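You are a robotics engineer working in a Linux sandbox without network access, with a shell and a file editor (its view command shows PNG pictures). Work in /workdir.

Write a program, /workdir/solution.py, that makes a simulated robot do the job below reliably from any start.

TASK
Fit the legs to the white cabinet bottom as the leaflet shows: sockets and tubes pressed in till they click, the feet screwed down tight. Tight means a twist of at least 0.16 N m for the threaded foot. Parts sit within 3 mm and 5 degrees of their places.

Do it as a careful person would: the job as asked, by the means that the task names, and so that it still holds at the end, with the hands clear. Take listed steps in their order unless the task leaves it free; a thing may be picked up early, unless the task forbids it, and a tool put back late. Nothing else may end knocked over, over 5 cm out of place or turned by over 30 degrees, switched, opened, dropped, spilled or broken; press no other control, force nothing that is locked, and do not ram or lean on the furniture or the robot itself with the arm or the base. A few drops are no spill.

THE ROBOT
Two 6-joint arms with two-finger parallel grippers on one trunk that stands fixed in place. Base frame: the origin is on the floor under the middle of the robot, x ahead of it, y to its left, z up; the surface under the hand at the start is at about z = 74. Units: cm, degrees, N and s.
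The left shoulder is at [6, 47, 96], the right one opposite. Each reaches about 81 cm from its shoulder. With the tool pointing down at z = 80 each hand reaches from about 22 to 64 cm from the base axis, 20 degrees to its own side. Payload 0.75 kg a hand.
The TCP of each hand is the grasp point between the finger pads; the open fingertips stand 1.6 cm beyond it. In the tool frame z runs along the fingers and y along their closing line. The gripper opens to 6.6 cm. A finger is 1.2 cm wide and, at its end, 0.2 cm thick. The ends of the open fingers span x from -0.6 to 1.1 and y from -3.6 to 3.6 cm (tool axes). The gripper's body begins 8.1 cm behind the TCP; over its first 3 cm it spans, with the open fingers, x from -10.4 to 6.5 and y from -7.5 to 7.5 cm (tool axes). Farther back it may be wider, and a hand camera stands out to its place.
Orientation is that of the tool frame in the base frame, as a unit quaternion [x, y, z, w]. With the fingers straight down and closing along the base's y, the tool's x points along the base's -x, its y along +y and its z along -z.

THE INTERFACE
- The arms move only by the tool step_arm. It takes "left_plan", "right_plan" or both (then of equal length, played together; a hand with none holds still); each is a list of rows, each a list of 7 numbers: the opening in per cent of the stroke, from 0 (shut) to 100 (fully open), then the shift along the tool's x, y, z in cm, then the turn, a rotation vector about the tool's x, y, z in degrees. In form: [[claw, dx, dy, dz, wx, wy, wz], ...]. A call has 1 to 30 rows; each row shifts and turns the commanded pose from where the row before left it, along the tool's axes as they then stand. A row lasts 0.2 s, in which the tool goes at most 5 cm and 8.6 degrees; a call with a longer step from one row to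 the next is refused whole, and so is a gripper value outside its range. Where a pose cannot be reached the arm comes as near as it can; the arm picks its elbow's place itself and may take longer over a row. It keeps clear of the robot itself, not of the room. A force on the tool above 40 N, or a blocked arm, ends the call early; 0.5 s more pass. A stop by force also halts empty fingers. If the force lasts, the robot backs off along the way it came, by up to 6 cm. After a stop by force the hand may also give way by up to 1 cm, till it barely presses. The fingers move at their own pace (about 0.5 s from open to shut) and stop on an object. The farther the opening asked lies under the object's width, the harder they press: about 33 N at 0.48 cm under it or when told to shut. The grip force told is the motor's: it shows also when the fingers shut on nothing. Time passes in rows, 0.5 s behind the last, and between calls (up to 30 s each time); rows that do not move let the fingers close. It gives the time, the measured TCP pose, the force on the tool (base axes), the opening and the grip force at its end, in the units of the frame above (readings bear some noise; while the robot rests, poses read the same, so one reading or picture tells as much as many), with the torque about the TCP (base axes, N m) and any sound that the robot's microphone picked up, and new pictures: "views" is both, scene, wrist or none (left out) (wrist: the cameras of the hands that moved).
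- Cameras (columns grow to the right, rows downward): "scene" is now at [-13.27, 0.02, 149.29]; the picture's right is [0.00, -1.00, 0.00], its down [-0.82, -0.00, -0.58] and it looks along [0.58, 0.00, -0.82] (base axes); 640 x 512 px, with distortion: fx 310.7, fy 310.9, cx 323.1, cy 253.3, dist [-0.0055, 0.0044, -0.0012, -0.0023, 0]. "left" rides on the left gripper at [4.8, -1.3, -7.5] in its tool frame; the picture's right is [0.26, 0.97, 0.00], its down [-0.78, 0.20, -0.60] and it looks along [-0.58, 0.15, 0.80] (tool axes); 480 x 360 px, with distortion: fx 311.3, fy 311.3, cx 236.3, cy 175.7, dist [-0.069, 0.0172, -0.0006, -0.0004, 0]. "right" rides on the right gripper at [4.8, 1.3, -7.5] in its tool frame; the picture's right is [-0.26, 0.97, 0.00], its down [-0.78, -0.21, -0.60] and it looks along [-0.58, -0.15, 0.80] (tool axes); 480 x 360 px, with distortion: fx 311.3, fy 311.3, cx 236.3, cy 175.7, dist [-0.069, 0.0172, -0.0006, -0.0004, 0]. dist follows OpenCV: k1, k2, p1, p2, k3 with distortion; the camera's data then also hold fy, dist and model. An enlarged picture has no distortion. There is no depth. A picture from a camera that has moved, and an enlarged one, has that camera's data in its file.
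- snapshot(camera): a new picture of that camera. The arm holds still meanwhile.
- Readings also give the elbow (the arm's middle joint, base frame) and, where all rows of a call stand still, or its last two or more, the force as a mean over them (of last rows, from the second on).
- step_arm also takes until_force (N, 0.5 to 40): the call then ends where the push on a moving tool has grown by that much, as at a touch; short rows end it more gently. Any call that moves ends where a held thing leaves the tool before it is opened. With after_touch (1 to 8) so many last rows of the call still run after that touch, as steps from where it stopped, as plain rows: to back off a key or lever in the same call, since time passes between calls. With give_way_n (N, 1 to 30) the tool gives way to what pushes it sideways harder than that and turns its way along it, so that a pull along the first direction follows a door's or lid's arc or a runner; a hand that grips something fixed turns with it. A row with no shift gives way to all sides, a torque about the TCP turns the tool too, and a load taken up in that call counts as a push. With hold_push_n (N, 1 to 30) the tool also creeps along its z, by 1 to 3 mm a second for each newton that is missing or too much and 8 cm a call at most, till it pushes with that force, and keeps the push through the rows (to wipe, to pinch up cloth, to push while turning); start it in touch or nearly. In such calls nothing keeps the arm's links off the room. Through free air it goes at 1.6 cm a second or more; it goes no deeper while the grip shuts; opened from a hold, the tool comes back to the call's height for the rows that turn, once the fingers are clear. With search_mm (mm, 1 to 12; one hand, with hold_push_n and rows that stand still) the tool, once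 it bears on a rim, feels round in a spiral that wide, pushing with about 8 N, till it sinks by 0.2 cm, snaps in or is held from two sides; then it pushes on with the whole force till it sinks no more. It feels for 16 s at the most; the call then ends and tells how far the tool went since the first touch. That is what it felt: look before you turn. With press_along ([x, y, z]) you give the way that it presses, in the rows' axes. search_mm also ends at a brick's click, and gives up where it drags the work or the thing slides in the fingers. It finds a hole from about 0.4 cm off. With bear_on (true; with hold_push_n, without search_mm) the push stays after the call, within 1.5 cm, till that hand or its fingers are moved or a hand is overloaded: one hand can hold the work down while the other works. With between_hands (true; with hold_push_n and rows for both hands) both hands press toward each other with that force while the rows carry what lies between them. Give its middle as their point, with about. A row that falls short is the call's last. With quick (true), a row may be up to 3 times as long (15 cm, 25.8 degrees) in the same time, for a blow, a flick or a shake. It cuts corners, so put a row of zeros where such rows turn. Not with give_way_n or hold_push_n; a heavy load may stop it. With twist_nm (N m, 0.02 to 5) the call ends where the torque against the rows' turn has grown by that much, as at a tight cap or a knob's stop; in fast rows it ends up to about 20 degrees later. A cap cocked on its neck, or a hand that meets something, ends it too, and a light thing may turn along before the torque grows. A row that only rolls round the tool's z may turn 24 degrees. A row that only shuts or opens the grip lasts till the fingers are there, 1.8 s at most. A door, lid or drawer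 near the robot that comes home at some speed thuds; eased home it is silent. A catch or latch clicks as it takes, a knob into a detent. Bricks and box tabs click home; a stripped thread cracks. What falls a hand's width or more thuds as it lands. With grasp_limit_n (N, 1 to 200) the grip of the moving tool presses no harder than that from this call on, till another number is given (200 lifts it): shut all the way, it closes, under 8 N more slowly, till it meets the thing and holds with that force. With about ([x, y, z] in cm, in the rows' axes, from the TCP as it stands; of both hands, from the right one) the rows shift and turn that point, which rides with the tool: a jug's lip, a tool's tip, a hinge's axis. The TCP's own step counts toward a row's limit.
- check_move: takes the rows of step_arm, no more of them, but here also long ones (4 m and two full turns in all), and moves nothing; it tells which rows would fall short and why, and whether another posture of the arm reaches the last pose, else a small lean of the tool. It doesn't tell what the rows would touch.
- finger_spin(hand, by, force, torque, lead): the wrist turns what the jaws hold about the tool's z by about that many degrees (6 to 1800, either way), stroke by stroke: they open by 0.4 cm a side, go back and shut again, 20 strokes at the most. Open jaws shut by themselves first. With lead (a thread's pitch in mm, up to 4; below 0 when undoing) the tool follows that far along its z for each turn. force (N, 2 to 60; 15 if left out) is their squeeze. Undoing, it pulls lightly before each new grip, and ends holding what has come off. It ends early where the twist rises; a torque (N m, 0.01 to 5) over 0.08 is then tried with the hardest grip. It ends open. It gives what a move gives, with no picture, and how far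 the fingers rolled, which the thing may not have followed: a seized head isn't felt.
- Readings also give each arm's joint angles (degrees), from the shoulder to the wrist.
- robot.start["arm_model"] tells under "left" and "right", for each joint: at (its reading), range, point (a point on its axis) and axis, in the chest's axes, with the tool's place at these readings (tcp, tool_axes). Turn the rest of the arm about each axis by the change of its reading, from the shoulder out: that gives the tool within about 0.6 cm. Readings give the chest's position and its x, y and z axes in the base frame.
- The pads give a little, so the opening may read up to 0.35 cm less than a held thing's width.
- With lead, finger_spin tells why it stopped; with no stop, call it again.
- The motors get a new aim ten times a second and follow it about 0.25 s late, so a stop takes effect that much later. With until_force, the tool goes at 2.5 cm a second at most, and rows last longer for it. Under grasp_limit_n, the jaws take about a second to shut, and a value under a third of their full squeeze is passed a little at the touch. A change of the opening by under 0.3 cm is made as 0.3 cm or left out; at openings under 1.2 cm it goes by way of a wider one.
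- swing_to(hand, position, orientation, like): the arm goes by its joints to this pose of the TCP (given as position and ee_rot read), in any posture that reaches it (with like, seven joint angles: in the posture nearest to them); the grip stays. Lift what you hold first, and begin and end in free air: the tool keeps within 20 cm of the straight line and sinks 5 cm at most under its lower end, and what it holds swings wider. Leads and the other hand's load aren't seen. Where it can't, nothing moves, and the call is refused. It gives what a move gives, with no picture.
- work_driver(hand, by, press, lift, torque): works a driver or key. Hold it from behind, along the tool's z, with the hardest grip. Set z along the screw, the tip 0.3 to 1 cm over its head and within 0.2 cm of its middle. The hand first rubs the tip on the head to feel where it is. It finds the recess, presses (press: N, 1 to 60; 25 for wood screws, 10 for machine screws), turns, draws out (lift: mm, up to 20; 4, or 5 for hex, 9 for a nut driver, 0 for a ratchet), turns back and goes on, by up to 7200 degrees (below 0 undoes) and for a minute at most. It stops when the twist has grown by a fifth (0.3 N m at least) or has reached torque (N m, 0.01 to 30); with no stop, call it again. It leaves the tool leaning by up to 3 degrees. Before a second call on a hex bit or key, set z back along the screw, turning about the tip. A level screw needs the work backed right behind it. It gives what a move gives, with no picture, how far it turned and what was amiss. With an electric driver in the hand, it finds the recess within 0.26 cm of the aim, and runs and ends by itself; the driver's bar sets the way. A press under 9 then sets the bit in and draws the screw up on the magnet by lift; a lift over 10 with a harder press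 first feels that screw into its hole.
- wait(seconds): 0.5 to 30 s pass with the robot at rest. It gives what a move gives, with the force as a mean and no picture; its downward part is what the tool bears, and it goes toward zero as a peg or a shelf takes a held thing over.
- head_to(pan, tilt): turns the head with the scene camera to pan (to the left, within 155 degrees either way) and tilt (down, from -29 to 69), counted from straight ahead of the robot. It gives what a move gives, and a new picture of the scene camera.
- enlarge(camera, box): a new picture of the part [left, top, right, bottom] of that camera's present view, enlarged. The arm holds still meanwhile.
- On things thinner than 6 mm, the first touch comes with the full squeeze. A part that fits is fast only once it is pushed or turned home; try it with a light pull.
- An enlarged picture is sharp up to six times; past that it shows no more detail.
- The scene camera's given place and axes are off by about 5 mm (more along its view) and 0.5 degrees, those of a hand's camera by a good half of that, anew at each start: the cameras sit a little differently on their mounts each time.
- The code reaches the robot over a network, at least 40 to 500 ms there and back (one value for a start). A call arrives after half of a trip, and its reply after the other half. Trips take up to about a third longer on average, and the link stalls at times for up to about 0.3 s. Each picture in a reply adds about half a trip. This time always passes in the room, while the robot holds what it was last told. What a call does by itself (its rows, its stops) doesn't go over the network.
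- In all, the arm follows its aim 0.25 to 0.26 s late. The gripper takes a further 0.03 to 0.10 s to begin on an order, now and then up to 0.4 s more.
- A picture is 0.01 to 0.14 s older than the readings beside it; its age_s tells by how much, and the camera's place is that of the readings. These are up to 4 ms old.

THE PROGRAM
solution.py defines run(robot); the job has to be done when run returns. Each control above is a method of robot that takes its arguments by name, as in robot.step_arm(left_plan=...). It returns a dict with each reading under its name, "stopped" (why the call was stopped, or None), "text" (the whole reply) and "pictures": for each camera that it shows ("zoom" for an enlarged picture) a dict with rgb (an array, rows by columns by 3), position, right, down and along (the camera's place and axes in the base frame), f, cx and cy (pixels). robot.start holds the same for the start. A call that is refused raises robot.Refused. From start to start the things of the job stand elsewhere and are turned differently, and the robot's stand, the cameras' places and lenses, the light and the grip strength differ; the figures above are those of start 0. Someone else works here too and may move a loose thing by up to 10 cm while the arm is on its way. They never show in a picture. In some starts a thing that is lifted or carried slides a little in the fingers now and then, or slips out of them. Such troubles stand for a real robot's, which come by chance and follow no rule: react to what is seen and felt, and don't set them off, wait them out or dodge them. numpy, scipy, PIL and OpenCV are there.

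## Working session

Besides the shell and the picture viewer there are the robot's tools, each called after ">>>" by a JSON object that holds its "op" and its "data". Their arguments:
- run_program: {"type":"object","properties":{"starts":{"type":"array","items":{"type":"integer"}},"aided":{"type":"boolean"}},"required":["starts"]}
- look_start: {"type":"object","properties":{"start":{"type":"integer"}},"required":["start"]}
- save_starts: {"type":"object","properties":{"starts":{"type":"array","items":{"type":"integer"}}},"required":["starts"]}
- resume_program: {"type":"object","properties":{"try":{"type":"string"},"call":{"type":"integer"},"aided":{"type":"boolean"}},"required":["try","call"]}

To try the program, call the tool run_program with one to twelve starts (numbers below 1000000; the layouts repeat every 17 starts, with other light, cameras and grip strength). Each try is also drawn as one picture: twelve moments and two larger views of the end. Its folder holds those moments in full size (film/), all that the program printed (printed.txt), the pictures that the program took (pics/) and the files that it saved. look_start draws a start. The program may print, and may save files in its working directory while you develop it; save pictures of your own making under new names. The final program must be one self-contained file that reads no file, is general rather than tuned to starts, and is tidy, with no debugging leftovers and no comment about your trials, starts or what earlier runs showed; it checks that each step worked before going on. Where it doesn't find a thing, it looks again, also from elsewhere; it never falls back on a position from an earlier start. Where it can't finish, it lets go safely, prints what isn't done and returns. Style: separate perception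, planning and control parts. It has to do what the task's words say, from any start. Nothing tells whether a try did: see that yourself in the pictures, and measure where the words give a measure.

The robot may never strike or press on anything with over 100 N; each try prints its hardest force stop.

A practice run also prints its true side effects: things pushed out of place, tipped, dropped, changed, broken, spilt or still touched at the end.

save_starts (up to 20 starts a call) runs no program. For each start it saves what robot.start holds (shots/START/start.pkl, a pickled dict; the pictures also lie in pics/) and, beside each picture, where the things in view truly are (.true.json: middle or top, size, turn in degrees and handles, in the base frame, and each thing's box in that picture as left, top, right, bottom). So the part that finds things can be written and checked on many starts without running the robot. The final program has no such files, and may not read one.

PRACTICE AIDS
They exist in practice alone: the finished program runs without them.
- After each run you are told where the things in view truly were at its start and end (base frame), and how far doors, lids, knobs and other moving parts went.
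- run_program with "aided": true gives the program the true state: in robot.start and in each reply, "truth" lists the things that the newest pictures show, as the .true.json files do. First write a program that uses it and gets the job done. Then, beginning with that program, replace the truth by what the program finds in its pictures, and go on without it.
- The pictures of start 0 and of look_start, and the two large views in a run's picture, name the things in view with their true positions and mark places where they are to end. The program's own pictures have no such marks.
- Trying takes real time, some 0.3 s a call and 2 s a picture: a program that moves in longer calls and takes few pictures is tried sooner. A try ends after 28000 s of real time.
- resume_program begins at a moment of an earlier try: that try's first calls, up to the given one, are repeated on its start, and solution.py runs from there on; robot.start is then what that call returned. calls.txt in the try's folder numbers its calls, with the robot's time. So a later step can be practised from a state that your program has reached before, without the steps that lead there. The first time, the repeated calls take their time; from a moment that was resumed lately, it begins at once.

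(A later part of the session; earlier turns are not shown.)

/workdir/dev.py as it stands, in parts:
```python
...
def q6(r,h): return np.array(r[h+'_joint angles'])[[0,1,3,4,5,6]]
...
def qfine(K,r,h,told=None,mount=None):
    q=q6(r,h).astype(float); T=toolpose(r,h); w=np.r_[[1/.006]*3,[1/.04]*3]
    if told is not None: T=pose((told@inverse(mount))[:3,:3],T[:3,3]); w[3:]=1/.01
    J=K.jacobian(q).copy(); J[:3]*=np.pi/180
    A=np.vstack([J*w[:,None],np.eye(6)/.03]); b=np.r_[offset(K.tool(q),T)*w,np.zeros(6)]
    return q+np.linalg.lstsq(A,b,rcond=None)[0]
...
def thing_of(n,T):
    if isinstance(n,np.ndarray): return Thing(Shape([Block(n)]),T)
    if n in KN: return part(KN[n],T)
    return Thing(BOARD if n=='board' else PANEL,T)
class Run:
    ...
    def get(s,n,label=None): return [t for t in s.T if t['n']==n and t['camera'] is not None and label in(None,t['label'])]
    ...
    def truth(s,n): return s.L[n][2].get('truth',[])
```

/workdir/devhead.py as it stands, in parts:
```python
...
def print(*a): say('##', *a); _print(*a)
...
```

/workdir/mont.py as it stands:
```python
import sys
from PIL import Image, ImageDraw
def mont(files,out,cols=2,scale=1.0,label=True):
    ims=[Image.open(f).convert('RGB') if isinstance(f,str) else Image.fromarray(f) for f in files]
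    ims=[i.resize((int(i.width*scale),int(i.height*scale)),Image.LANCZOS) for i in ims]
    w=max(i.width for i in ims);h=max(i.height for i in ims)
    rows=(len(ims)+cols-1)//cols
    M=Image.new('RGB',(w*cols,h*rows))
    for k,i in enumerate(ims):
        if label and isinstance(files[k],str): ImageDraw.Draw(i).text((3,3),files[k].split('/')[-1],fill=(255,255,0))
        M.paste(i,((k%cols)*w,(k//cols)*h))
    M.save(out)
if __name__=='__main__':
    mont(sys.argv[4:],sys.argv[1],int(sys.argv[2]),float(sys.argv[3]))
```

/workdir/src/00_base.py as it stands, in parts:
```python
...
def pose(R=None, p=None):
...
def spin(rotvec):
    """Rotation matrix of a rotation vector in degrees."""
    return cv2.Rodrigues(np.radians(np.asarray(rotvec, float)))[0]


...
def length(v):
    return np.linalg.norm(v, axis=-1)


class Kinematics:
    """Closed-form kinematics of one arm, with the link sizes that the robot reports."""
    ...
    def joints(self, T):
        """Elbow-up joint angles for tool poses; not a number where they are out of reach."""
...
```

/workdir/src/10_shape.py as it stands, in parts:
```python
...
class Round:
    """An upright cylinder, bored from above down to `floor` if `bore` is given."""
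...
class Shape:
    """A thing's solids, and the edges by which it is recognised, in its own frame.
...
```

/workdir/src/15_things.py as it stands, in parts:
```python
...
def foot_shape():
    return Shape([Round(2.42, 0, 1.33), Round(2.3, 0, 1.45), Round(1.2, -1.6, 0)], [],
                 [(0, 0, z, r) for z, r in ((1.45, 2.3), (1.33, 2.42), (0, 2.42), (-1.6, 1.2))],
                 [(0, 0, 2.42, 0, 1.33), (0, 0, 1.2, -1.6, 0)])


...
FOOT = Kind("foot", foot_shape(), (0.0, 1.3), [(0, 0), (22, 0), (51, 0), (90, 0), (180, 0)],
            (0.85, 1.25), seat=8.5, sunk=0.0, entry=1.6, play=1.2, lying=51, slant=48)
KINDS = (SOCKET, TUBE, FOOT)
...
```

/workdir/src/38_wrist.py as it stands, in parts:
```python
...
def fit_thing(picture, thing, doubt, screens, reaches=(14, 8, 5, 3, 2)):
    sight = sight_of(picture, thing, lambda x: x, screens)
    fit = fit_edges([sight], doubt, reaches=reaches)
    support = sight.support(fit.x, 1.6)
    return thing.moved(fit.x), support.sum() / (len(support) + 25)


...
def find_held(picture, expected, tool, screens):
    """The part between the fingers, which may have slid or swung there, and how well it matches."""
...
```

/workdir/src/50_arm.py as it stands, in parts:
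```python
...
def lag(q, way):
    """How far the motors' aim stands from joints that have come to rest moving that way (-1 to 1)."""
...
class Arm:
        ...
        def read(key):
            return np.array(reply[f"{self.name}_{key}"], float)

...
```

```bash
cd /workdir && for s in 0 1 6; do echo == $s; grep -E "near|probe|##|place |  in " runs/020_start$s/dev.txt | sed 's/F \[.*//' | awk '{printf "%s%s", ($3=="near"||$3=="probe"||$3=="in")?" |":"\n", ($3=="near"||$3=="probe"||$3=="in")? substr($0,15):$0}' | tr -s ' ' | cut -c1-420; done
```

```text
== 0

 67 152 place (9.0, 7.8) cost 0.0 | near [-0.14 0.02 1.19] | probe [-0.04 0.06 0.59] | in [ 0.06 -0.01 0.17] 
 79 166 ## socket 1 clicked home
 99 200 place [38. 0. 77.] cost 7.8
 123 248 place (-9.0, -7.8) cost 0.7 | near [0.09 0.2 1.3 ] | probe [0.17 0.3 1.19] | near [ 0.04 -0.09 1.11] | probe [-0.06 -0.1 0.38] | in [-0.03 -0.03 0.21] 
 140 266 ## socket 2 clicked home
 161 305 place (9.0, -7.8) cost 0.0 | near [-0.02 -0.07 1.5 ] | probe [ 0.21 -0.16 1.06] | near [ 0.04 -0. 1.32] | probe [-0.02 0.07 0.37] | in [-0.07 0.1 0.15] 
 178 324 ## socket 3 clicked home
 199 361 place (-9.0, 7.8) cost 2.2 | near [-0.13 -0.05 1.24] | probe [-0.07 -0.25 1.23] | near [-0.03 -0.07 1.53] | probe [0. 0.02 0.49] | in [0.01 0.03 0.14] 
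 215 378 ## socket 4 clicked home
 237 417 place (-9.0, -7.8) cost 0.4 | near [-0.06 -0.03 2.26] | probe [-0.04 0.04 1.41] | in [-0.01 0.06 0.13] 
 246 427 ## tube 1 clicked home
 268 462 place (9.0, -7.8) cost 0.0 | near [-0.05 0.17 2.21] | probe [0.03 0.06 2.17] | near [-0.15 -0.01 2.47] | probe [-0.19 0.02 1.48] | in [-0.2 0.01 0.17] 
 281 478 ## tube 2 clicked home
 302 516 place (-9.0, 7.8) cost 1.3 | near [-0.02 0.06 2.26] | probe [-0.02 0.12 1.27] | in [ 0.24 -0.14 0.7 ] 
 314 530 ## tube 3 clicked home
 332 564 place [45.46 -2. 77.61] cost 19.3
 353 610 place [40. 10. 75.8] cost 10.1
 379 656 place (9.0, 7.8) cost 0.1 | near [-0.07 0.14 2.18] | probe [0.08 0.15 1.48] | in [0.09 0.15 0.14] 
 388 666 ## tube 4 clicked home
 409 704 place (-9.0, -7.8) cost 0.4 | near [-0.08 -0.01 1.76] | probe [ 0. -0.03 1.39] | near [ 0.14 -0. 1.75] | probe [ 0.08 -0.04 1.38] | near [ 0.09 -0.07 1.77] | probe [ 0.02 -0.05 1.36] | near [-0.12 0.19 1.88] | probe [0.01 0.27 1.86] | near [-0.15 0. 1.75] | probe [-0.06 -0.06 1.44] | near [0.09 0.15 1.82] | probe [0.19 0.19 1.8 ] | near [-0.04 -0.04 1.61] | probe [-0.01 -0.02 1.39] | near [-0.16 0.07 1.87] |
 450 748 ## the foot did not go in
 475 792 place (-9.0, -7.8) cost 0.8 | near [0.01 0.01 1.86] | probe [0.03 0.07 1.48] | near [-0.03 -0.17 1.79] | probe [ 0.02 -0.01 1.63] | near [-0.07 -0.12 1.91] | probe [-0.05 -0. 1.53] | near [-0.1 -0.09 1.92] | probe [-0.02 -0.08 1.66] | near [-0.01 0.08 1.73] | probe [0.02 0.13 1.55] | near [-0.03 0.01 1.73] | probe [0.02 0.04 1.61] | near [-0.08 -0. 1.76] | probe [-0.08 -0.09 1.5 ] | near [-0.08 -0.05 1.82] |
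 516 842 ## the foot did not go in
 542 897 place (9.0, -7.8) cost 3.0 | near [-0.18 0.17 1.82] | probe [0.03 0.06 1.46] | near [-0.14 0.13 1.76] | probe [-0.09 0.12 1.45] | near [ 0.02 -0.08 1.74] | probe [ 0.08 -0.02 1.43] | near [-0.12 -0.04 1.76] | probe [ 0.14 -0.03 1.44] | near [-0.06 -0.02 1.59] | probe [-0.01 0.02 1.43] | near [-0.11 0.11 1.64] | probe [-0.07 0.14 1.44] | near [-0.01 -0.05 1.58] | probe [0.11 0.03 1.21] | in [0.1 0.03 1.21] 
 625 1060 ## foot 1 is tight
 640 1088 place (-9.0, -7.8) cost 0.1 | near [-0.03 0.17 1.78] | probe [0.09 0.06 1.4 ] | near [0.02 0.08 1.9 ] | probe [ 0.08 -0.01 1.41] | near [-0.04 -0.18 1.88] | probe [-0. -0.21 1.39] | near [-0.07 0.19 1.8 ] | probe [ 0.05 -0.03 1.4 ] | near [-0.05 0.15 1.83] | probe [ 0.05 -0.01 1.4 ] | near [-0.1 0.19 1.99] | probe [0.06 0.23 1.76] | near [0.03 0.11 1.94] | probe [0.11 0.05 1.4 ] | near [0.01 0.09 1.75] | pr
 681 1134 ## the foot did not go in
 705 1177 place (-9.0, -7.8) cost 0.2 | near [0.11 0.03 1.72] | probe [0.06 0.07 1.37] | near [-0.06 -0. 1.77] | probe [-0.09 -0.03 1.35] | near [0.14 0.06 1.93] | probe [0.02 0.04 1.34] | near [ 0.03 -0.02 1.77] | probe [-0.02 0.03 1.37] | near [-0.16 0.04 1.72] | probe [-0.06 0.03 1.38] | near [0. 0.02 1.66] | probe [-0.1 0.02 1.4 ] | near [-0.05 0.08 1.57] | probe [-0.02 0.08 1.41] | near [-0.04 -0.02 1.8 ] | prob
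 746 1223 ## the foot did not go in
 746 1223 ## too many setbacks
 746 1223 ## real 1932 sim 1223.0
== 1

 66 152 place (9.0, 7.8) cost 0.0 | near [-0.12 -0.02 1.44] | probe [0.01 0.12 0.46] | in [0.02 0.12 0.1 ] 
 76 163 ## socket 1 clicked home
 100 204 place (9.0, -7.8) cost 0.0 | near [ 0.1 -0.06 1.47] | probe [ 0.07 -0.02 0.57] | in [0.01 0.06 0.1 ] 
 111 216 ## socket 2 clicked home
 128 249 place [36. 0. 77.] cost 7.1
 152 293 place (-9.0, -7.8) cost 0.0 | near [-0.01 -0.05 1.42] | probe [0.09 0.05 0.58] | in [0.16 0.11 0.26] 
 164 307 ## socket 3 clicked home
 187 359 place (-9.0, 7.8) cost 4.6 | near [-0.03 -0.14 1.43] | probe [ 0.14 -0.56 1.18] | near [-0.02 0.04 1.2 ] | probe [ 0.1 -0.11 0.99] | near [-0.02 0.23 1.16] | probe [-0.1 0.13 0.45] | in [-0.07 0.05 0.11] 
 232 423 ## socket 4 clicked home
 260 471 ## the left hand did not get hold of the tube
 284 515 place [36. 4. 75.8] cost 9.9
 311 565 place (9.0, -7.8) cost 0.0 | near [0.05 0.02 2.44] | probe [ 0.03 -0.02 1.52] | in [-0.05 -0.03 0.1 ] 
 323 580 ## tube 1 clicked home
 342 615 place [32.54 2. 77.61] cost 18.6
 365 661 place [ 40. -14. 75.8] cost 9.5
 388 704 place (-9.0, -7.8) cost 0.0 | near [-0.17 -0. 2.48] | probe [-0.06 0.18 2.18] | near [-0.09 -0.14 2.31] | probe [ 0.03 -0.02 1.55] | in [ 0. -0.04 0.08] 
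 405 725 ## tube 2 clicked home
 422 758 place [39.46 2. 77.61] cost 18.5
 444 808 place [32. 42. 74.] cost 9.2
 469 852 place (9.0, 7.8) cost 0.0 | near [0.02 0.12 2.26] | probe [ 0.14 -0.12 2.26] | near [-0.14 0.24 2.28] | probe [-0.03 0.04 1.6 ] | in [-0.01 0.05 0.06] 
 486 872 ## tube 3 clicked home
 504 907 place [34. 3.46 77.61] cost 24.3
 527 948 place [ 40. -14. 75.8] cost 9.8
 552 992 place (-9.0, 7.8) cost 0.0 | near [-0.04 -0.08 2.34] | probe [-0.13 -0.07 1.52] | in [-0.13 -0.07 0.21] 
 561 1002 ## tube 4 clicked home
 584 1048 place (9.0, -7.8) cost 1.9 | near [-0.06 -0.11 1.46] | probe [ 0.04 -0.08 1.44] | near [-0.16 -0.07 1.82] | probe [-0.02 -0.08 1.41] | near [-0.03 -0.06 1.74] | probe [ 0.05 -0.06 1.43] | near [-0.06 0.04 1.8 ] | probe [0.06 0.01 1.43] | near [ 0.15 -0.06 1.72] | probe [0.17 0.02 1.57] | near [-0.03 -0.06 1.75] | probe [ 0.11 -0.03 1.45] | near [-0.07 -0.09 1.64] | probe [-0.02 -0.08 1.55] | near [-0.07 -0.
 625 1098 ## the foot did not go in
 650 1145 place (9.0, -7.8) cost 0.0 | near [0.01 0.01 1.86] | probe [-0.06 0.08 1.4 ] | near [-0.02 0.04 1.46] | probe [ 0.01 -0. 1.44] | near [0.01 0.15 1.65] | probe [-0.01 0.1 1.4 ] | near [-0.02 -0.06 1.87] | probe [0.04 0.04 1.4 ] | near [-0.18 -0.04 1.68] | probe [-0.11 0.1 1.38] | near [ 0.01 -0.05 1.87] | probe [ 0.05 -0.11 1.86] | near [0.06 0.04 1.89] | probe [0.02 0.02 1.36] | near [-0.13 -0.07 1.68] | pr
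 691 1192 ## the foot did not go in
 716 1237 place (-9.0, -7.8) cost 0.1 | near [ 0.05 -0.03 1.8 ] | probe [ 0. -0.03 1.34] | near [-0.14 -0.13 1.77] | probe [ 0.04 -0.1 1.56] | near [-0.13 0.1 1.77] | probe [-0.04 0.11 1.43] | near [-0.24 -0.15 1.53] | probe [-0.12 -0.15 1.43] | near [-0.04 0.06 1.93] | probe [ 0.04 -0.01 1.42] | near [-0.12 -0.11 1.86] | probe [-0.04 -0.11 1.43] | near [-0.18 -0.04 1.77] | probe [-0.09 -0.02 1.44] | near [-0.09 -0.0
 757 1288 ## the foot did not go in
 757 1288 ## too many setbacks
 757 1288 ## real 1933 sim 1287.6
== 6

 67 146 place (9.0, -7.8) cost 2.4 | near [-0.27 0.02 1.28] | probe [ 0.02 -0.26 1.17] | near [-0.1 0.23 1.29] | probe [-0.07 0.02 0.53] | in [-0.05 -0. 0.09] 
 83 163 ## socket 1 clicked home
 105 204 place [42. 6. 75.2] cost 15.4
 132 262 place (-9.0, -7.8) cost 6.0 | near [-0.12 -0.13 1.27] | probe [-0.05 -0.02 0.46] | in [0.02 0.05 0.35] 
 143 273 ## socket 2 clicked home
 161 308 place [ 42. -12. 77.] cost 8.8
 185 358 place (-9.0, 7.8) cost 0.7 | near [0.07 0.05 1.29] | probe [-0.02 -0.04 0.28] | in [ 0.05 -0.04 0.17] 
 198 372 ## socket 3 clicked home
 220 412 place [ 42. -12. 77.] cost 10.7
 243 458 place (9.0, 7.8) cost 0.0 | near [0.03 0.02 1.53] | probe [0.02 0.03 0.52] | in [0.03 0.02 0.09] 
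 253 468 ## socket 4 clicked home
 275 503 place (-9.0, -7.8) cost 4.8 | near [-0.13 -0.03 2.27] | probe [0.1 0.02 2.11] | near [0.02 0.12 2.47] | probe [0. 0.31 2.13] | near [-0.01 -0.22 2.09] | probe [0.23 0.01 2.1 ] | near [-0.29 0.17 2.5 ] | probe [-0.22 0.09 2.12] | near [-0.23 0.07 2.25] | probe [0.22 0.23 2.14] | near [-0.12 0.15 2.17] | probe [0.04 0.41 2.15] | near [0.05 0.04 2.34] | probe [0.25 0.33 2.14] | near [-0.08 -0.05 2.18] | probe [
 316 548 ## the tube did not go in
 340 586 place (-9.0, -7.8) cost 3.7 | near [-0.09 0.07 2.03] | probe [-0.14 0.08 1.21] | in [-0.12 0.09 0.14] 
 350 597 ## tube 1 clicked home
 369 631 place [42. 4. 74.] cost 8.9
 394 673 place (-9.0, 7.8) cost 1.3 | near [-0.06 0.02 2.4 ] | probe [-0.04 0. 1.53] | in [0.03 0.06 0.13] 
 405 686 ## tube 2 clicked home
 423 713 place [ 44. -15.46 77.61] cost 18.2
 444 760 place [42. 42. 74.] cost 10.2
 469 803 place (9.0, -7.8) cost 1.4 | near [ 0.07 -0. 2.35] | probe [-0.03 0.02 0.94] | in [-0.03 -0.04 0.12] 
 479 814 ## tube 3 clicked home
 507 864 place [48. 6. 75.81] cost 18.2
 531 917 place (9.0, 7.8) cost 7.0 | near [ 0.05 -0.01 2.47] | probe [-0.02 0.06 1.7 ] | in [0.01 0.06 0.06] 
 549 944 ## tube 4 clicked home
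 571 984 place (-9.0, -7.8) cost 3.5 | near [-0.2 -0.11 1.47] | probe [-0.13 -0.01 1.5 ] | near [-0.02 -0.01 1.44] | probe [0.03 0.01 1.45] | near [-0.08 0.1 1.8 ] | probe [0.08 0.07 1.42] | near [-0.08 -0.2 1.75] | probe [-0.07 -0. 1.44] | near [ 0.05 -0.04 1.42] | probe [ 0.08 -0. 1.43] | near [-0.13 0.1 1.91] | probe [0.03 0.07 1.43] | near [0.12 0.05 2.32] | probe [0.05 0.07 1.46] | near [0.06 0. 1.83] | probe [0
 612 1029 ## the foot did not go in
 639 1081 place (-9.0, -7.8) cost 5.3 | near [-0.13 -0.06 1.48] | probe [-0.04 -0.02 1.46] | near [-0.06 0.05 1.76] | probe [0.07 0.14 1.37] | near [ 0.01 -0.14 1.75] | probe [0.03 0.04 1.63] 
 655 1098 ## the right arm was stopped: stopped in row 2 (right hand): the force on the tool passed its limit at 40 N (the readings are from after the stop); the commanded pose is now the measured one
 681 1159 ## the foot cannot be put in as it is held
 681 1159 ## too many setbacks
 681 1159 ## real 1741 sim 1159.1
```

```bash
cd /workdir && cat >> dev.py <<'E'
def aims_of(R):
    """per call: (index, hand, q before, q after, aim before, aim after, rows)"""
    st=R.L[0][2]; K={h:Kinematics(st['arm_model'][h],np.array(st['chest position'])) for h in ('left','right')}
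    T={}; q={}; out=[]
    for i,(name,kw,r) in enumerate(R.L):
        for h in K:
            if h+'_position' not in r: continue
            qn=qfine(K[h],r,h)
            if name=='swing_to' and kw['hand']==h: T[h]=pose(Rotation.from_quat(kw['orientation']).as_matrix(),kw['position'])
            elif name=='step_arm' and h+'_plan' in kw and T.get(h) is not None:
                a0=K[h].joints(T[h])
                for row in kw[h+'_plan']: T[h]=T[h]@pose(spin(row[4:]),row[1:4])
                if r['stopped'] or any('out of reach' in k for k in r): T[h]=None
                else: out.append((i,h,q[h],qn,a0,K[h].joints(T[h]),len(kw[h+'_plan'])))
            q[h]=qn
    return out
E
cat > an8.py <<'E'
from dev import *
import re
res={j:{1:[],-1:[]} for j in range(6)}
for rr in ('20:0','20:1','20:6','20:3'):
    R=Run(rr); A={a[0]:a for a in aims_of(R)}
    near=[int(l.split()[0]) for l in open(R.d+'/dev.txt') if ' near ' in l]
    rows=[]
    for n in near:
        if n in A and n-2 in A:
            for m in (n-2,n):
                i,h,q0,q1,a0,a1,k=A[m]
                if rr=='20:6' and 275<n<320: print(m,h,k,'dq',q1-q0,'da',a1-a0,'way',(a1-q1-lag(q1,0))/(lag(q1,1)-lag(q1,0)))
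                for j in range(6):
                    if abs(q1[j]-q0[j])>.08:
                        s=int(np.sign(q1[j]-q0[j])); res[j][s].append((a1-q1-lag(q1,s))[j])
    for j in range(6):
        print(rr,j,*[f'{s:+d}: n {len(res[j][s]):3d} med {np.median(res[j][s]):.2f} iqr {np.percentile(res[j][s],[10,25,75,90])}' for s in (1,-1) if res[j][s]])
    res={j:{1:[],-1:[]} for j in range(6)}
E
python3 an8.py
```

```text
20:0 0 +1: n  14 med -0.00 iqr [-0.1  -0.07  0.03  0.08] -1: n  39 med 0.01 iqr [-0.1  -0.07  0.06  0.13]
20:0 1 +1: n  56 med 0.07 iqr [-0.19 -0.12  0.25  0.31] -1: n  32 med 0.00 iqr [-0.27 -0.14  1.03  1.53]
20:0 2 +1: n  56 med -0.13 iqr [-0.71 -0.45  0.09  0.36] -1: n  40 med -0.05 iqr [-0.52 -0.26  0.34  0.52]
20:0 3 +1: n  55 med -0.12 iqr [-0.24 -0.19  0.02  0.15] -1: n  35 med 0.09 iqr [-0.1  -0.01  0.19  0.26]
20:0 4 +1: n  26 med 0.01 iqr [-0.39 -0.18  0.19  0.3 ] -1: n  67 med 0.13 iqr [-0.26 -0.12  0.37  0.49]
20:0 5 +1: n  26 med -0.03 iqr [-0.27 -0.16  0.11  0.22] -1: n  46 med -0.00 iqr [-0.19 -0.08  0.14  0.25]
20:1 0 +1: n   8 med 0.03 iqr [-0.19 -0.01  0.06  0.1 ] -1: n  23 med -0.01 iqr [-0.07 -0.03  0.06  0.09]
20:1 1 +1: n  40 med 0.08 iqr [-0.16 -0.1   0.19  0.28] -1: n  18 med -0.07 iqr [-0.37 -0.25 -0.01  0.31]
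20:1 2 +1: n  48 med -0.09 iqr [-0.51 -0.27  0.16  0.36] -1: n  19 med 0.09 iqr [-0.63 -0.23  0.18  0.52]
20:1 3 +1: n  38 med -0.09 iqr [-0.27 -0.17  0.02  0.08] -1: n  17 med 0.03 iqr [-0.09 -0.02  0.08  0.18]
20:1 4 +1: n  15 med 0.17 iqr [-0.29 -0.15  0.37  0.44] -1: n  54 med 0.02 iqr [-0.41 -0.27  0.15  0.46]
20:1 5 +1: n  20 med -0.02 iqr [-0.2  -0.12  0.01  0.08] -1: n  30 med 0.09 iqr [-0.1  -0.04  0.15  0.22]
277 right 1 dq [-0.11  0.66  0.45  0.72 -0.83 -0.9 ] da [ 0.03  3.37  0.65  0.46 -1.3  -0.55] way [-1.38  0.91  0.75  1.34 -0.26 -0.72]
279 right 2 dq [-0.22 -0.41  1.51  2.59 -1.81 -2.61] da [-0.19 -2.95  1.7   2.41 -2.29 -2.46] way [-1.27 -1.03  0.58  0.43 -1.41  0.2 ]
282 right 1 dq [-0.15  0.51  0.01  0.9  -0.39 -1.01] da [ 0.06  2.74  1.31  0.58 -1.04 -0.57] way [-0.07  0.51  1.9  -0.73 -1.08  1.34]
284 right 2 dq [ 0.38  0.03  0.11 -1.15 -0.11  0.87] da [ 0.52 -2.5   0.95 -0.67 -0.87  0.17] way [ 1.02 -1.45  3.64  0.45 -3.89 -0.82]
287 right 2 dq [-0.15 -0.37  2.29  0.55 -1.19 -1.07] da [-0.44  0.15  1.75  0.2  -0.57 -0.63] way [-2.24 -1.05  0.44  1.72  1.23 -1.21]
289 right 2 dq [-0.13  0.82 -1.1  -1.07  0.79  0.91] da [ 0.06  3.42 -2.26 -1.65  1.33  1.48] way [-0.94  0.93 -2.08 -1.45  3.65  1.6 ]
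292 right 1 dq [ 0.03 -0.13  1.41  0.54 -0.79 -0.39] da [ 0.22  0.19  1.76  0.66 -0.78 -1.06] way [ 1.26 -0.95  0.62  0.51 -0.01 -0.82]
294 right 2 dq [ 0.22 -0.03  0.93  1.6  -1.61 -1.8 ] da [ 0.08 -0.1   1.27  1.55 -2.21 -1.55] way [ 0.23 -0.98  1.12 -0.29 -2.41  0.3 ]
297 right 1 dq [-0.04  0.54 -0.05 -0.85 -0.6   0.32] da [-0.03  3.61 -0.61 -0.65 -0.43  0.2 ] way [-0.47  1.37 -2.84 -0.16  2.42  0.44]
299 right 2 dq [ 0.32  0.73 -0.59  0.08  0.1   0.31] da [ 0.52  0.34 -0.15 -0.03 -0.37  0.65] way [ 0.56  1.07 -1.97  0.81  0.72  1.05]
302 right 2 dq [-0.03  0.85  0.34  0.4  -0.21 -0.21] da [ 0.02  2.79  1.94  0.58 -0.78 -0.48] way [-0.1   0.78  1.25  1.68  0.47 -1.26]
304 right 1 dq [ 0.31  0.72 -1.39 -1.51  1.21  1.6 ] da [ 0.35  0.52 -1.81 -1.69  1.    1.71] way [ 0.16  0.61  0.27  0.8  -0.49 -0.78]
307 right 2 dq [-0.36 -0.11  1.63 -0.32 -0.29 -0.22] da [-0.16  2.81  1.67 -0.6  -0.09  0.04] way [ 0.26  1.4  -1.94 -2.16  2.97  2.31]
309 right 3 dq [ 0.43  1.52 -3.03 -1.59  1.4   1.81] da [ 0.66  1.02 -2.49 -1.13  0.41  1.18] way [ 1.87  0.96 -0.85 -0.42 -1.25  0.94]
312 right 1 dq [ 0.04  0.69  0.15 -0.57  0.02  0.14] da [-0.05  2.94  1.19 -0.2  -0.07 -0.34] way [-0.08  0.77  0.4   0.11  1.91  1.3 ]
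314 right 1 dq [-0.24  0.05 -0.21  0.13  0.69  0.11] da [-0.28 -2.41 -0.17  0.26  0.21 -0.14] way [-0.58 -1.19  0.41  0.97 -0.19 -0.03]
20:6 0 +1: n  18 med -0.03 iqr [-0.14 -0.12  0.03  0.03] -1: n  14 med 0.04 iqr [-0.09 -0.06  0.12  0.19]
20:6 1 +1: n  32 med -0.19 iqr [-0.44 -0.31  0.01  0.1 ] -1: n  16 med -0.03 iqr [-0.4  -0.11  0.17  0.28]
20:6 2 +1: n  33 med -0.18 iqr [-0.88 -0.47  0.2   0.6 ] -1: n  18 med 0.26 iqr [-0.47 -0.24  0.43  0.59]
20:6 3 +1: n  21 med -0.03 iqr [-0.26 -0.17  0.09  0.15] -1: n  24 med 0.13 iqr [-0.2  -0.1   0.24  0.41]
20:6 4 +1: n  14 med -0.18 iqr [-0.5  -0.4   0.04  0.16] -1: n  39 med 0.05 iqr [-0.28 -0.09  0.3   0.57]
20:6 5 +1: n  22 med -0.05 iqr [-0.48 -0.25  0.07  0.14] -1: n  24 med 0.14 iqr [-0.16 -0.05  0.25  0.48]
20:3 0 +1: n   1 med -0.03 iqr [-0.03 -0.03 -0.03 -0.03] -1: n   3 med -0.04 iqr [-0.14 -0.11  0.08  0.15]
20:3 1 +1: n  15 med -0.05 iqr [-0.23 -0.06  0.    0.07]
20:3 2 +1: n  10 med 0.11 iqr [-0.39 -0.14  0.55  0.62] -1: n   5 med -0.03 iqr [-0.12 -0.05  0.07  0.15]
20:3 3 +1: n   6 med -0.22 iqr [-0.36 -0.33 -0.18 -0.17] -1: n   8 med 0.12 iqr [-0.02  0.07  0.19  0.24]
20:3 4 -1: n  16 med -0.04 iqr [-0.45 -0.31  0.04  0.51]
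20:3 5 +1: n   8 med -0.05 iqr [-0.26 -0.15 -0.03  0.04] -1: n   6 med 0.21 iqr [0.1  0.14 0.34 0.39]
```

```bash
cd /workdir && for s in 0 1 3 6; do echo == $s; grep -B1 -A1 -E "! snap" runs/020_start$s/dev.txt | grep press | awk '{printf "%s:%s  ", $4, $NF; if (NR%2==0) printf "| "}'; echo; done; sed -n '/ 55[0-9] /,/ 626 /p' runs/020_start0/dev.txt | grep -v -E "held|hover|near|probe" | cut -c1-170 | tail -42; grep -A22 " 639 " runs/020_start6/dev.txt | tail -22 | cut -c1-170
```

```text
== 0
21:21.3]  25:21.6]  | 21:20.6]  25:24.4]  | 21:24.4]  25:25.1]  | 17:17.3]  21:21.7]  | 6:15.1]  12:15.9]  | 6:]  12:17.6]  | 17:19.1]  6:11.7]  | 12:17.3]  
== 1
12:]  17:20.9]  | 17:22.4]  21:23.1]  | 21:23.8]  25:27.2]  | 21:22.2]  25:26.3]  | 21:]  25:]  | 21:24.5]  25:]  | 6:12.3]  12:17.8]  | 
== 3
6:13.9]  12:11.4]  | 17:19.7]  21:24.2]  | 21:22.2]  25:20.3]  | 
== 6
17:16.7]  21:22.1]  | 17:18.3]  21:21.4]  | 25:23.1]  28:24.6]  | 12:17.4]  17:]  | 12:]  17:22.4]  | 17:22.4]  21:21.9]  | 12:18.]  17:23.3]  | 6:13.7]  12:16.2]  | 
 617   1045    turn 0 miss [-0.21  0.02 -0.07 -0.12  0.24  0.42] torque [-0.26 -0.11  0.08] F [-16.4  14.2  -0.5]
 618   1050    ! None stopped in row 15 (left hand): the torque grew by the amount asked; the commanded pose is now the measured one
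 618   1050    turn 20 miss [ 0.16  0.23 -0.2  -0.08 -0.19 21.18] torque [-0.15 -0.18 -0.26] F [-8.7  8.8 -3.6]
 618   1050    stroke 180 total 1095
 620   1052    tighten gone 0.52 torque [-0.16  0.05  0.36]
 625   1060    height 0.68 miss [ 0.22 -0.05  0.37] tilt 1.3
 625   1060 ## foot 1 is tight
 630   1066    slab 1.86 moved [ 0.12  0.03 -0.19 -0.09  0.19  0.08]
 630   1066 foot at [ 55.76 -41.84  75.56] tilt 2 to (-9.0, -7.8) by right cost 0.7
 632   1074    part 0.60 at [ 55.68 -41.95  75.9 ] tilt 7 off [-0.08 -0.11  0.34]
 632   1074    pick cost 0.8 lean 5 roll [0. 0. 0.] opening 6.6
 634   1077    at grasp [-0.1   0.13  0.03  0.25  0.04  0.04] F [-0.9 -0.4  3.9]
 640   1088    panel 0.80 moved [ 0.01 -0.01 -0.03  0.09  0.1   0.03]
 640   1088    place (-9.0, -7.8) cost 0.1
 643   1091    panel 0.81 moved [-0.01 -0.01  0.02 -0.   -0.01  0.02]
 648   1096    panel 0.80 moved [-0.16 -0.06  0.02  0.02  0.   -0.41]
 653   1102    panel 0.81 moved [-0.25 -0.16  0.01 -0.07 -0.02 -0.57]
 658   1108    panel 0.82 moved [-0.34 -0.36 -0.    0.01 -0.02 -1.04]
 663   1113    panel 0.82 moved [ 0.02 -0.24 -0.01 -0.03 -0.02 -0.38]
 668   1119    panel 0.81 moved [-0.06  0.02  0.01  0.01  0.   -0.07]
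 673   1125    panel 0.81 moved [-0.01  0.   -0.01  0.01  0.01  0.02]
 678   1130    panel 0.82 moved [ 0.03  0.13  0.   -0.03  0.02  0.28]
 681   1134 ## the foot did not go in
 687   1141    put [ 0.02  0.17  0.19  0.41 -0.25  0.05] F [ 0.1  0.1 11.9]
 695   1152    slab 1.79 moved [ 0.09 -0.11 -0.   -0.01 -0.05 -0.21]
 695   1152 foot at [40.   -9.68 77.36] tilt 2 to (-9.0, -7.8) by right cost 0.3
 697   1166    part 0.64 at [39.82 -9.7  77.71] tilt 7 off [-0.18 -0.03  0.35]
 697   1166    pick cost 0.6 lean 7 roll [0. 0. 0.] opening 6.6
 699   1169    at grasp [-0.06 -0.02 -0.07 -0.13  0.05 -0.04] F [1.5 3.  3.9]
 705   1177    panel 0.86 moved [-0.05 -0.05 -0.02 -0.04  0.1  -0.01]
 705   1177    place (-9.0, -7.8) cost 0.2
 708   1180    panel 0.76 moved [ 0.02  0.01  0.01  0.   -0.01  0.03]
 713   1186    panel 0.76 moved [ 0.01 -0.21  0.    0.03  0.02 -0.19]
 718   1191    panel 0.76 moved [-0.1  -0.2   0.    0.01  0.03 -0.27]
 723   1196    panel 0.76 moved [ 0.09 -0.29  0.    0.   -0.02 -0.  ]
 728   1202    panel 0.76 moved [ 0.06 -0.18 -0.    0.02 -0.02 -0.08]
 733   1207    panel 0.77 moved [-0.04 -0.23 -0.    0.02 -0.03 -0.15]
 738   1212    panel 0.77 moved [ 0.09 -0.21  0.   -0.01 -0.03 -0.05]
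 743   1218    panel 0.77 moved [ 0.25 -0.18 -0.01 -0.02 -0.01  0.19]
 746   1223 ## the foot did not go in
 746   1223 ## too many setbacks
 746   1223 ## real 1932 sim 1223.0
 642   1084    held 0.70 gap 4.92 moved [ 0.   -0.01 -0.    0.55 -0.23  1.03]
 642   1084    panel 0.72 moved [ 0.09 -0.02  0.02 -0.01  0.01  0.39]
 642   1084    hover [-0.21  0.01  1.66] [-0.19  1.33 -0.  ] bias [0.07 0.   0.  ]
 643   1085    near [-0.13 -0.06  1.48]
 644   1086    probe [-0.04 -0.02  1.46] F [-8.2 -6.3  8.1]
 647   1089    held 0.67 gap 4.88 moved [ 0.01  0.    0.03 -0.21  0.62 -0.35]
 647   1089    panel 0.71 moved [-0.08 -0.25  0.07 -0.06  0.01 -0.25]
 647   1089    hover [0.2  0.12 2.19] [ 0.69 -0.74  0.  ] bias [0.02 0.13 0.  ]
 648   1090    near [-0.06  0.05  1.76]
 649   1092    probe [0.07 0.14 1.37] F [-3.2 -3.5  7.4]
 652   1094    held 0.67 gap 4.88 moved [-0.01  0.    0.   -0.12  0.64 -0.18]
 652   1094    panel 0.69 moved [-0.02  0.07 -0.02  0.01  0.01  0.08]
 652   1094    hover [-0.06  0.08  2.16] [ 0.47 -0.4   0.  ] bias [ 0.05 -0.05  0.  ]
 653   1096    near [ 0.01 -0.14  1.75]
 654   1097    probe [0.03 0.04 1.63] F [-1.2 -2.1  9.4]
 655   1098    ! None stopped in row 2 (right hand): the force on the tool passed its limit at 40 N (the readings are from after the stop); the commanded pose is now the 
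 655   1098 ## the right arm was stopped: stopped in row 2 (right hand): the force on the tool passed its limit at 40 N (the readings are from after the stop); the comman
 659   1104    held 0.64 gap 4.85 moved [-0.02  0.02 -0.06 -0.35 -2.01 -0.77]
 661   1107    put [ 0.35  0.42  0.92  1.25 -1.15  0.07] F [2.8 2.1 2.6]
 669   1118    slab 1.68 moved [ 0.05 -0.02 -0.08  0.12 -0.06  0.53]
 669   1118 foot at [ 55.87 -40.64  76.63] tilt 2 to (-9.0, -7.8) by right cost 7.0
 671   1139    part 0.65 at [ 55.86 -40.54  77.03] tilt 0 off [-0.01  0.1   0.41]
```

```bash
cd /workdir && cat > an9.py <<'E'
from dev import *
R=Run('20:6')
for n in (653,654,655,656): r=R.L[n][2]; print(n,q6(r,'right'),r['right_position'],r['right_force'],r['right_wrist_torque'],len(R.L[n][1]['right_plan']))
print(R.L[655][2]['text'][:900]); print(np.array(R.L[655][1]['right_plan']))
# force reading against bend
P=[]
for rr in ('20:0','20:1','20:3','20:6'):
    R=Run(rr)
    for name,kw,r in R.L:
        for h in ('left','right'):
            if h+'_plan' in kw: P.append((q6(r,h)[2],length(np.array(r[h+'_force'])[:2]),q6(r,h)[4]))
P=np.array(P); K=Kinematics(R.L[0][2]['arm_model']['left'],np.zeros(3)); print(K.crook,K.upper,K.fore,K.hand)
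for lo in range(20,110,6):
    s=P[(P[:,0]>=lo)&(P[:,0]<lo+6),1]
    if len(s): print(lo,len(s),np.percentile(s,[50,90,100]))
E
python3 an9.py
```

```text
653 [ 38.3  45.   62.6  16.4  41.8 133.9] [54.21, -4.17, 87.26] [-11.9, -9.7, -0.5] [0.2, -0.2, -0.07] 1
654 [ 38.2  45.1  63.1  17.6  40.7 132.8] [54.18, -4.0, 87.13] [-1.2, -2.1, 9.4] [-0.24, 0.33, 0.1] 3
655 [ 38.2  45.1  63.1  17.6  40.9 132.7] [54.14, -4.05, 87.03] [1.6, -0.1, 0.2] [-0.11, 0.21, 0.08] 3
656 [ 38.3  41.   61.7  16.3  44.2 134.6] [54.2, -3.99, 91.93] [1.7, 1.5, -4.8] [0.13, -0.1, -0.03] 3
time: 1097.7
left_position: [30.67, 58.57, 104.67]
left_ee_rot: [-0.215, 0.977, 0.002, 0.001]
left_force: [-0.5, -0.8, 0.3]
left_wrist_torque: [0.03, 0.02, 0.02]
left_finger_gap: 5.25
left_finger_force: 0.1
left_joint angles: [-25.0, -16.4, 0.0, 109.9, -0.2, 86.3, -0.2]
left_elbow: [3.49, 45.8, 126.48]
right_position: [54.14, -4.05, 87.03]
right_ee_rot: [0.757, 0.585, 0.272, -0.106]
right_force: [1.6, -0.1, 0.2]
right_wrist_torque: [-0.11, 0.21, 0.08]
right_finger_gap: 4.85
right_finger_force: 31.2
right_joint angles: [38.2, 45.1, 0.0, 63.1, 17.6, 40.9, 132.7]
right_elbow: [26.02, -31.19, 112.98]
right joints allow a turn about the tool's z of: [40.0, -300.0]
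chest position: [-0.01, -0.0, 96.02]
chest axes: [[1.0, 0.0, 0.0], [0.0, 1.0, 0.0], [0.0, 0.0, 1.0]]
head pan, tilt: [0.1, 52.0]
stops so far: 1, the hardest at 40 N
stopped in row 2 (right hand): the force on the tool passed its li
[[ 0.    1.53  0.56 -1.83 -0.92  1.49 -0.26]
 [ 0.    1.52  0.55 -1.84 -0.92  1.49 -0.26]
 [ 0.    0.35  0.12 -0.53 -0.05 -0.02  0.04]]
11.22560869812483 30.582266103086603 29.999083319328278 19.97431600831428
20 1 [1.53 1.53 1.53]
26 35 [20.97 22.56 26.67]
32 94 [16.12 23.93 31.15]
38 125 [ 9.17 20.41 26.61]
44 306 [10.17 19.95 25.68]
50 350 [ 9.02 19.23 23.19]
56 244 [ 8.67 17.21 20.68]
62 215 [ 6.86 16.17 21.65]
68 116 [ 4.03 15.06 16.26]
74 146 [ 3.16 13.59 17.11]
80 126 [ 3.47 12.39 15.12]
86 90 [ 3.02 11.11 15.84]
92 78 [ 4.37 12.19 14.  ]
98 83 [ 3.66 10.7  12.84]
104 90 [ 8.5   9.98 11.04]
```

```bash
cd /workdir && cp -r src old/src2 && python3 - <<'E'
import re
def sub(f,a,b,n=1):
    s=open('src/'+f).read(); assert s.count(a)>=1,(f,a); open('src/'+f,'w').write(s.replace(a,b) if n==0 else s.replace(a,b,n))
# foot
sub('15_things.py','''    return Shape([Round(2.42, 0, 1.33), Round(2.3, 0, 1.45), Round(1.2, -1.6, 0)], [],
                 [(0, 0, z, r) for z, r in ((1.45, 2.3), (1.33, 2.42), (0, 2.42), (-1.6, 1.2))],
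                 [(0, 0, 2.42, 0, 1.33), (0, 0, 1.2, -1.6, 0)])''','''    return Shape([Round(2.5, 0, 1.35), Round(2.37, 0, 1.5), Round(1.2, -1.5, 0)], [],
                 [(0, 0, z, r) for z, r in ((1.5, 2.37), (1.35, 2.5), (0, 2.5), (-1.5, 1.2))],
                 [(0, 0, 2.5, 0, 1.35), (0, 0, 1.2, -1.5, 0)])''')
sub('15_things.py','entry=1.6, play=1.2','entry=1.5, play=1.2')
E
cat > an10.py <<'E'
from dev import *
# refit the held foot with the present model at each probe of run 20
for rr in ('20:0','20:1','20:6'):
    R=Run(rr); out=[]
    lines=[l.split() for l in open(R.d+'/dev.txt')]
    for t in R.T:
        if t['label']=='held' and t['kind']=='foot':
            nxt=[l for l in lines if int(l[0])==t['n']+2 and l[2]=='probe']
            if not nxt: continue
            z=float(re.findall(r'-?[\d.]+',' '.join(nxt[0][3:]))[2]) if (re:=__import__('re')) else 0
            pic=R.pic(t); scr=[thing_of(*b) for b in t['screens']]; old=thing_of(*t['things'][0])
            seen,score=find_held(pic,old,scr[0].pose,scr)
            out.append((z,z+seen.pose[2,3]-old.pose[2,3],score,seen.tilt))
    print(rr); print(np.array(out).T)
    for t in R.T:
        if t['label']=='height' and t['things'][0][0]=='foot':
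            pic=R.pic(t); scr=[thing_of(*b) for b in t['screens']]; old=thing_of(*t['things'][0])
            s,sc=fit_thing(pic,old,[.25,.25,.4,2,2,2],scr); print('height',t['n'],s.pose[:3,3],sc,s.tilt,[x['centre'] for x in R.truth(t['n']) if 'foot' in x['name'] and x['centre'][2]>83])
E
python3 an10.py
```

```text
20:0
[[1.39 1.38 1.36 1.86 1.44 1.8  1.39 1.83 1.48 1.63 1.53 1.66 1.55 1.61 1.5  1.73 1.46 1.45 1.43 1.44 1.43 1.44 1.21 1.4  1.41 1.39 1.4  1.4  1.76 1.4  1.4  1.37 1.35 1.34 1.37 1.38 1.4  1.41 1.5 ]
 [1.14 1.13 1.11 1.6  1.19 1.54 1.13 1.57 1.17 1.34 1.2  1.41 1.24 1.29 1.21 1.5  1.18 1.16 1.13 1.15 1.14 1.15 0.92 1.12 1.13 1.11 1.12 1.12 1.48 1.12 1.12 1.11 1.11 1.08 1.1  1.1  1.12 1.13 1.27]
 [0.69 0.68 0.68 0.69 0.67 0.69 0.69 0.69 0.62 0.63 0.57 0.62 0.6  0.62 0.61 0.62 0.61 0.62 0.61 0.62 0.61 0.62 0.61 0.71 0.71 0.71 0.72 0.72 0.72 0.72 0.7  0.69 0.7  0.69 0.69 0.7  0.7  0.69 0.68]
 [0.09 0.22 0.45 0.34 0.34 0.52 0.08 0.41 0.97 2.52 4.39 4.42 4.99 5.79 6.61 7.82 1.87 0.75 0.6  1.65 0.51 1.35 0.82 0.06 0.06 0.99 0.33 0.84 1.02 1.29 0.61 0.05 1.02 1.03 1.54 1.52 0.7  1.62 1.35]]
height 584 [47.2   9.44 85.47] 0.7216458652845196 0.6451881958578375 [[46.9, 9.0, 85.5]]
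height 625 [47.28  9.67 84.75] 0.6639140344303318 0.45265690135124687 [[47.1, 9.0, 84.3]]
20:1
[[1.44 1.41 1.43 1.43 1.57 1.45 1.55 1.47 1.4  1.44 1.4  1.4  1.38 1.86 1.36 1.37 1.34 1.56 1.43 1.43 1.42 1.43 1.44 1.47]
 [1.16 1.13 1.14 1.15 1.3  1.16 1.21 1.17 1.13 1.16 1.12 1.12 1.1  1.58 1.08 1.09 1.07 1.27 1.14 1.14 1.15 1.15 1.16 1.18]
 [0.62 0.63 0.65 0.65 0.61 0.66 0.65 0.65 0.7  0.7  0.69 0.7  0.69 0.69 0.69 0.7  0.67 0.65 0.64 0.63 0.64 0.66 0.67 0.63]
 [1.4  3.16 1.53 1.24 3.62 1.78 2.35 2.33 0.28 1.33 0.8  0.12 0.68 0.19 0.09 0.14 0.51 3.62 1.3  4.38 1.71 2.04 1.35 4.16]]
20:6
[[1.5  1.45 1.42 1.44 1.43 1.43 1.46 1.44 1.46 1.37 1.63]
 [1.18 1.13 1.1  1.12 1.11 1.11 1.15 1.14 1.15 1.04 1.31]
 [0.61 0.63 0.62 0.61 0.62 0.62 0.62 0.59 0.69 0.67 0.67]
 [0.4  0.95 0.97 0.89 0.2  1.05 1.22 0.91 1.8  1.26 0.61]]
```

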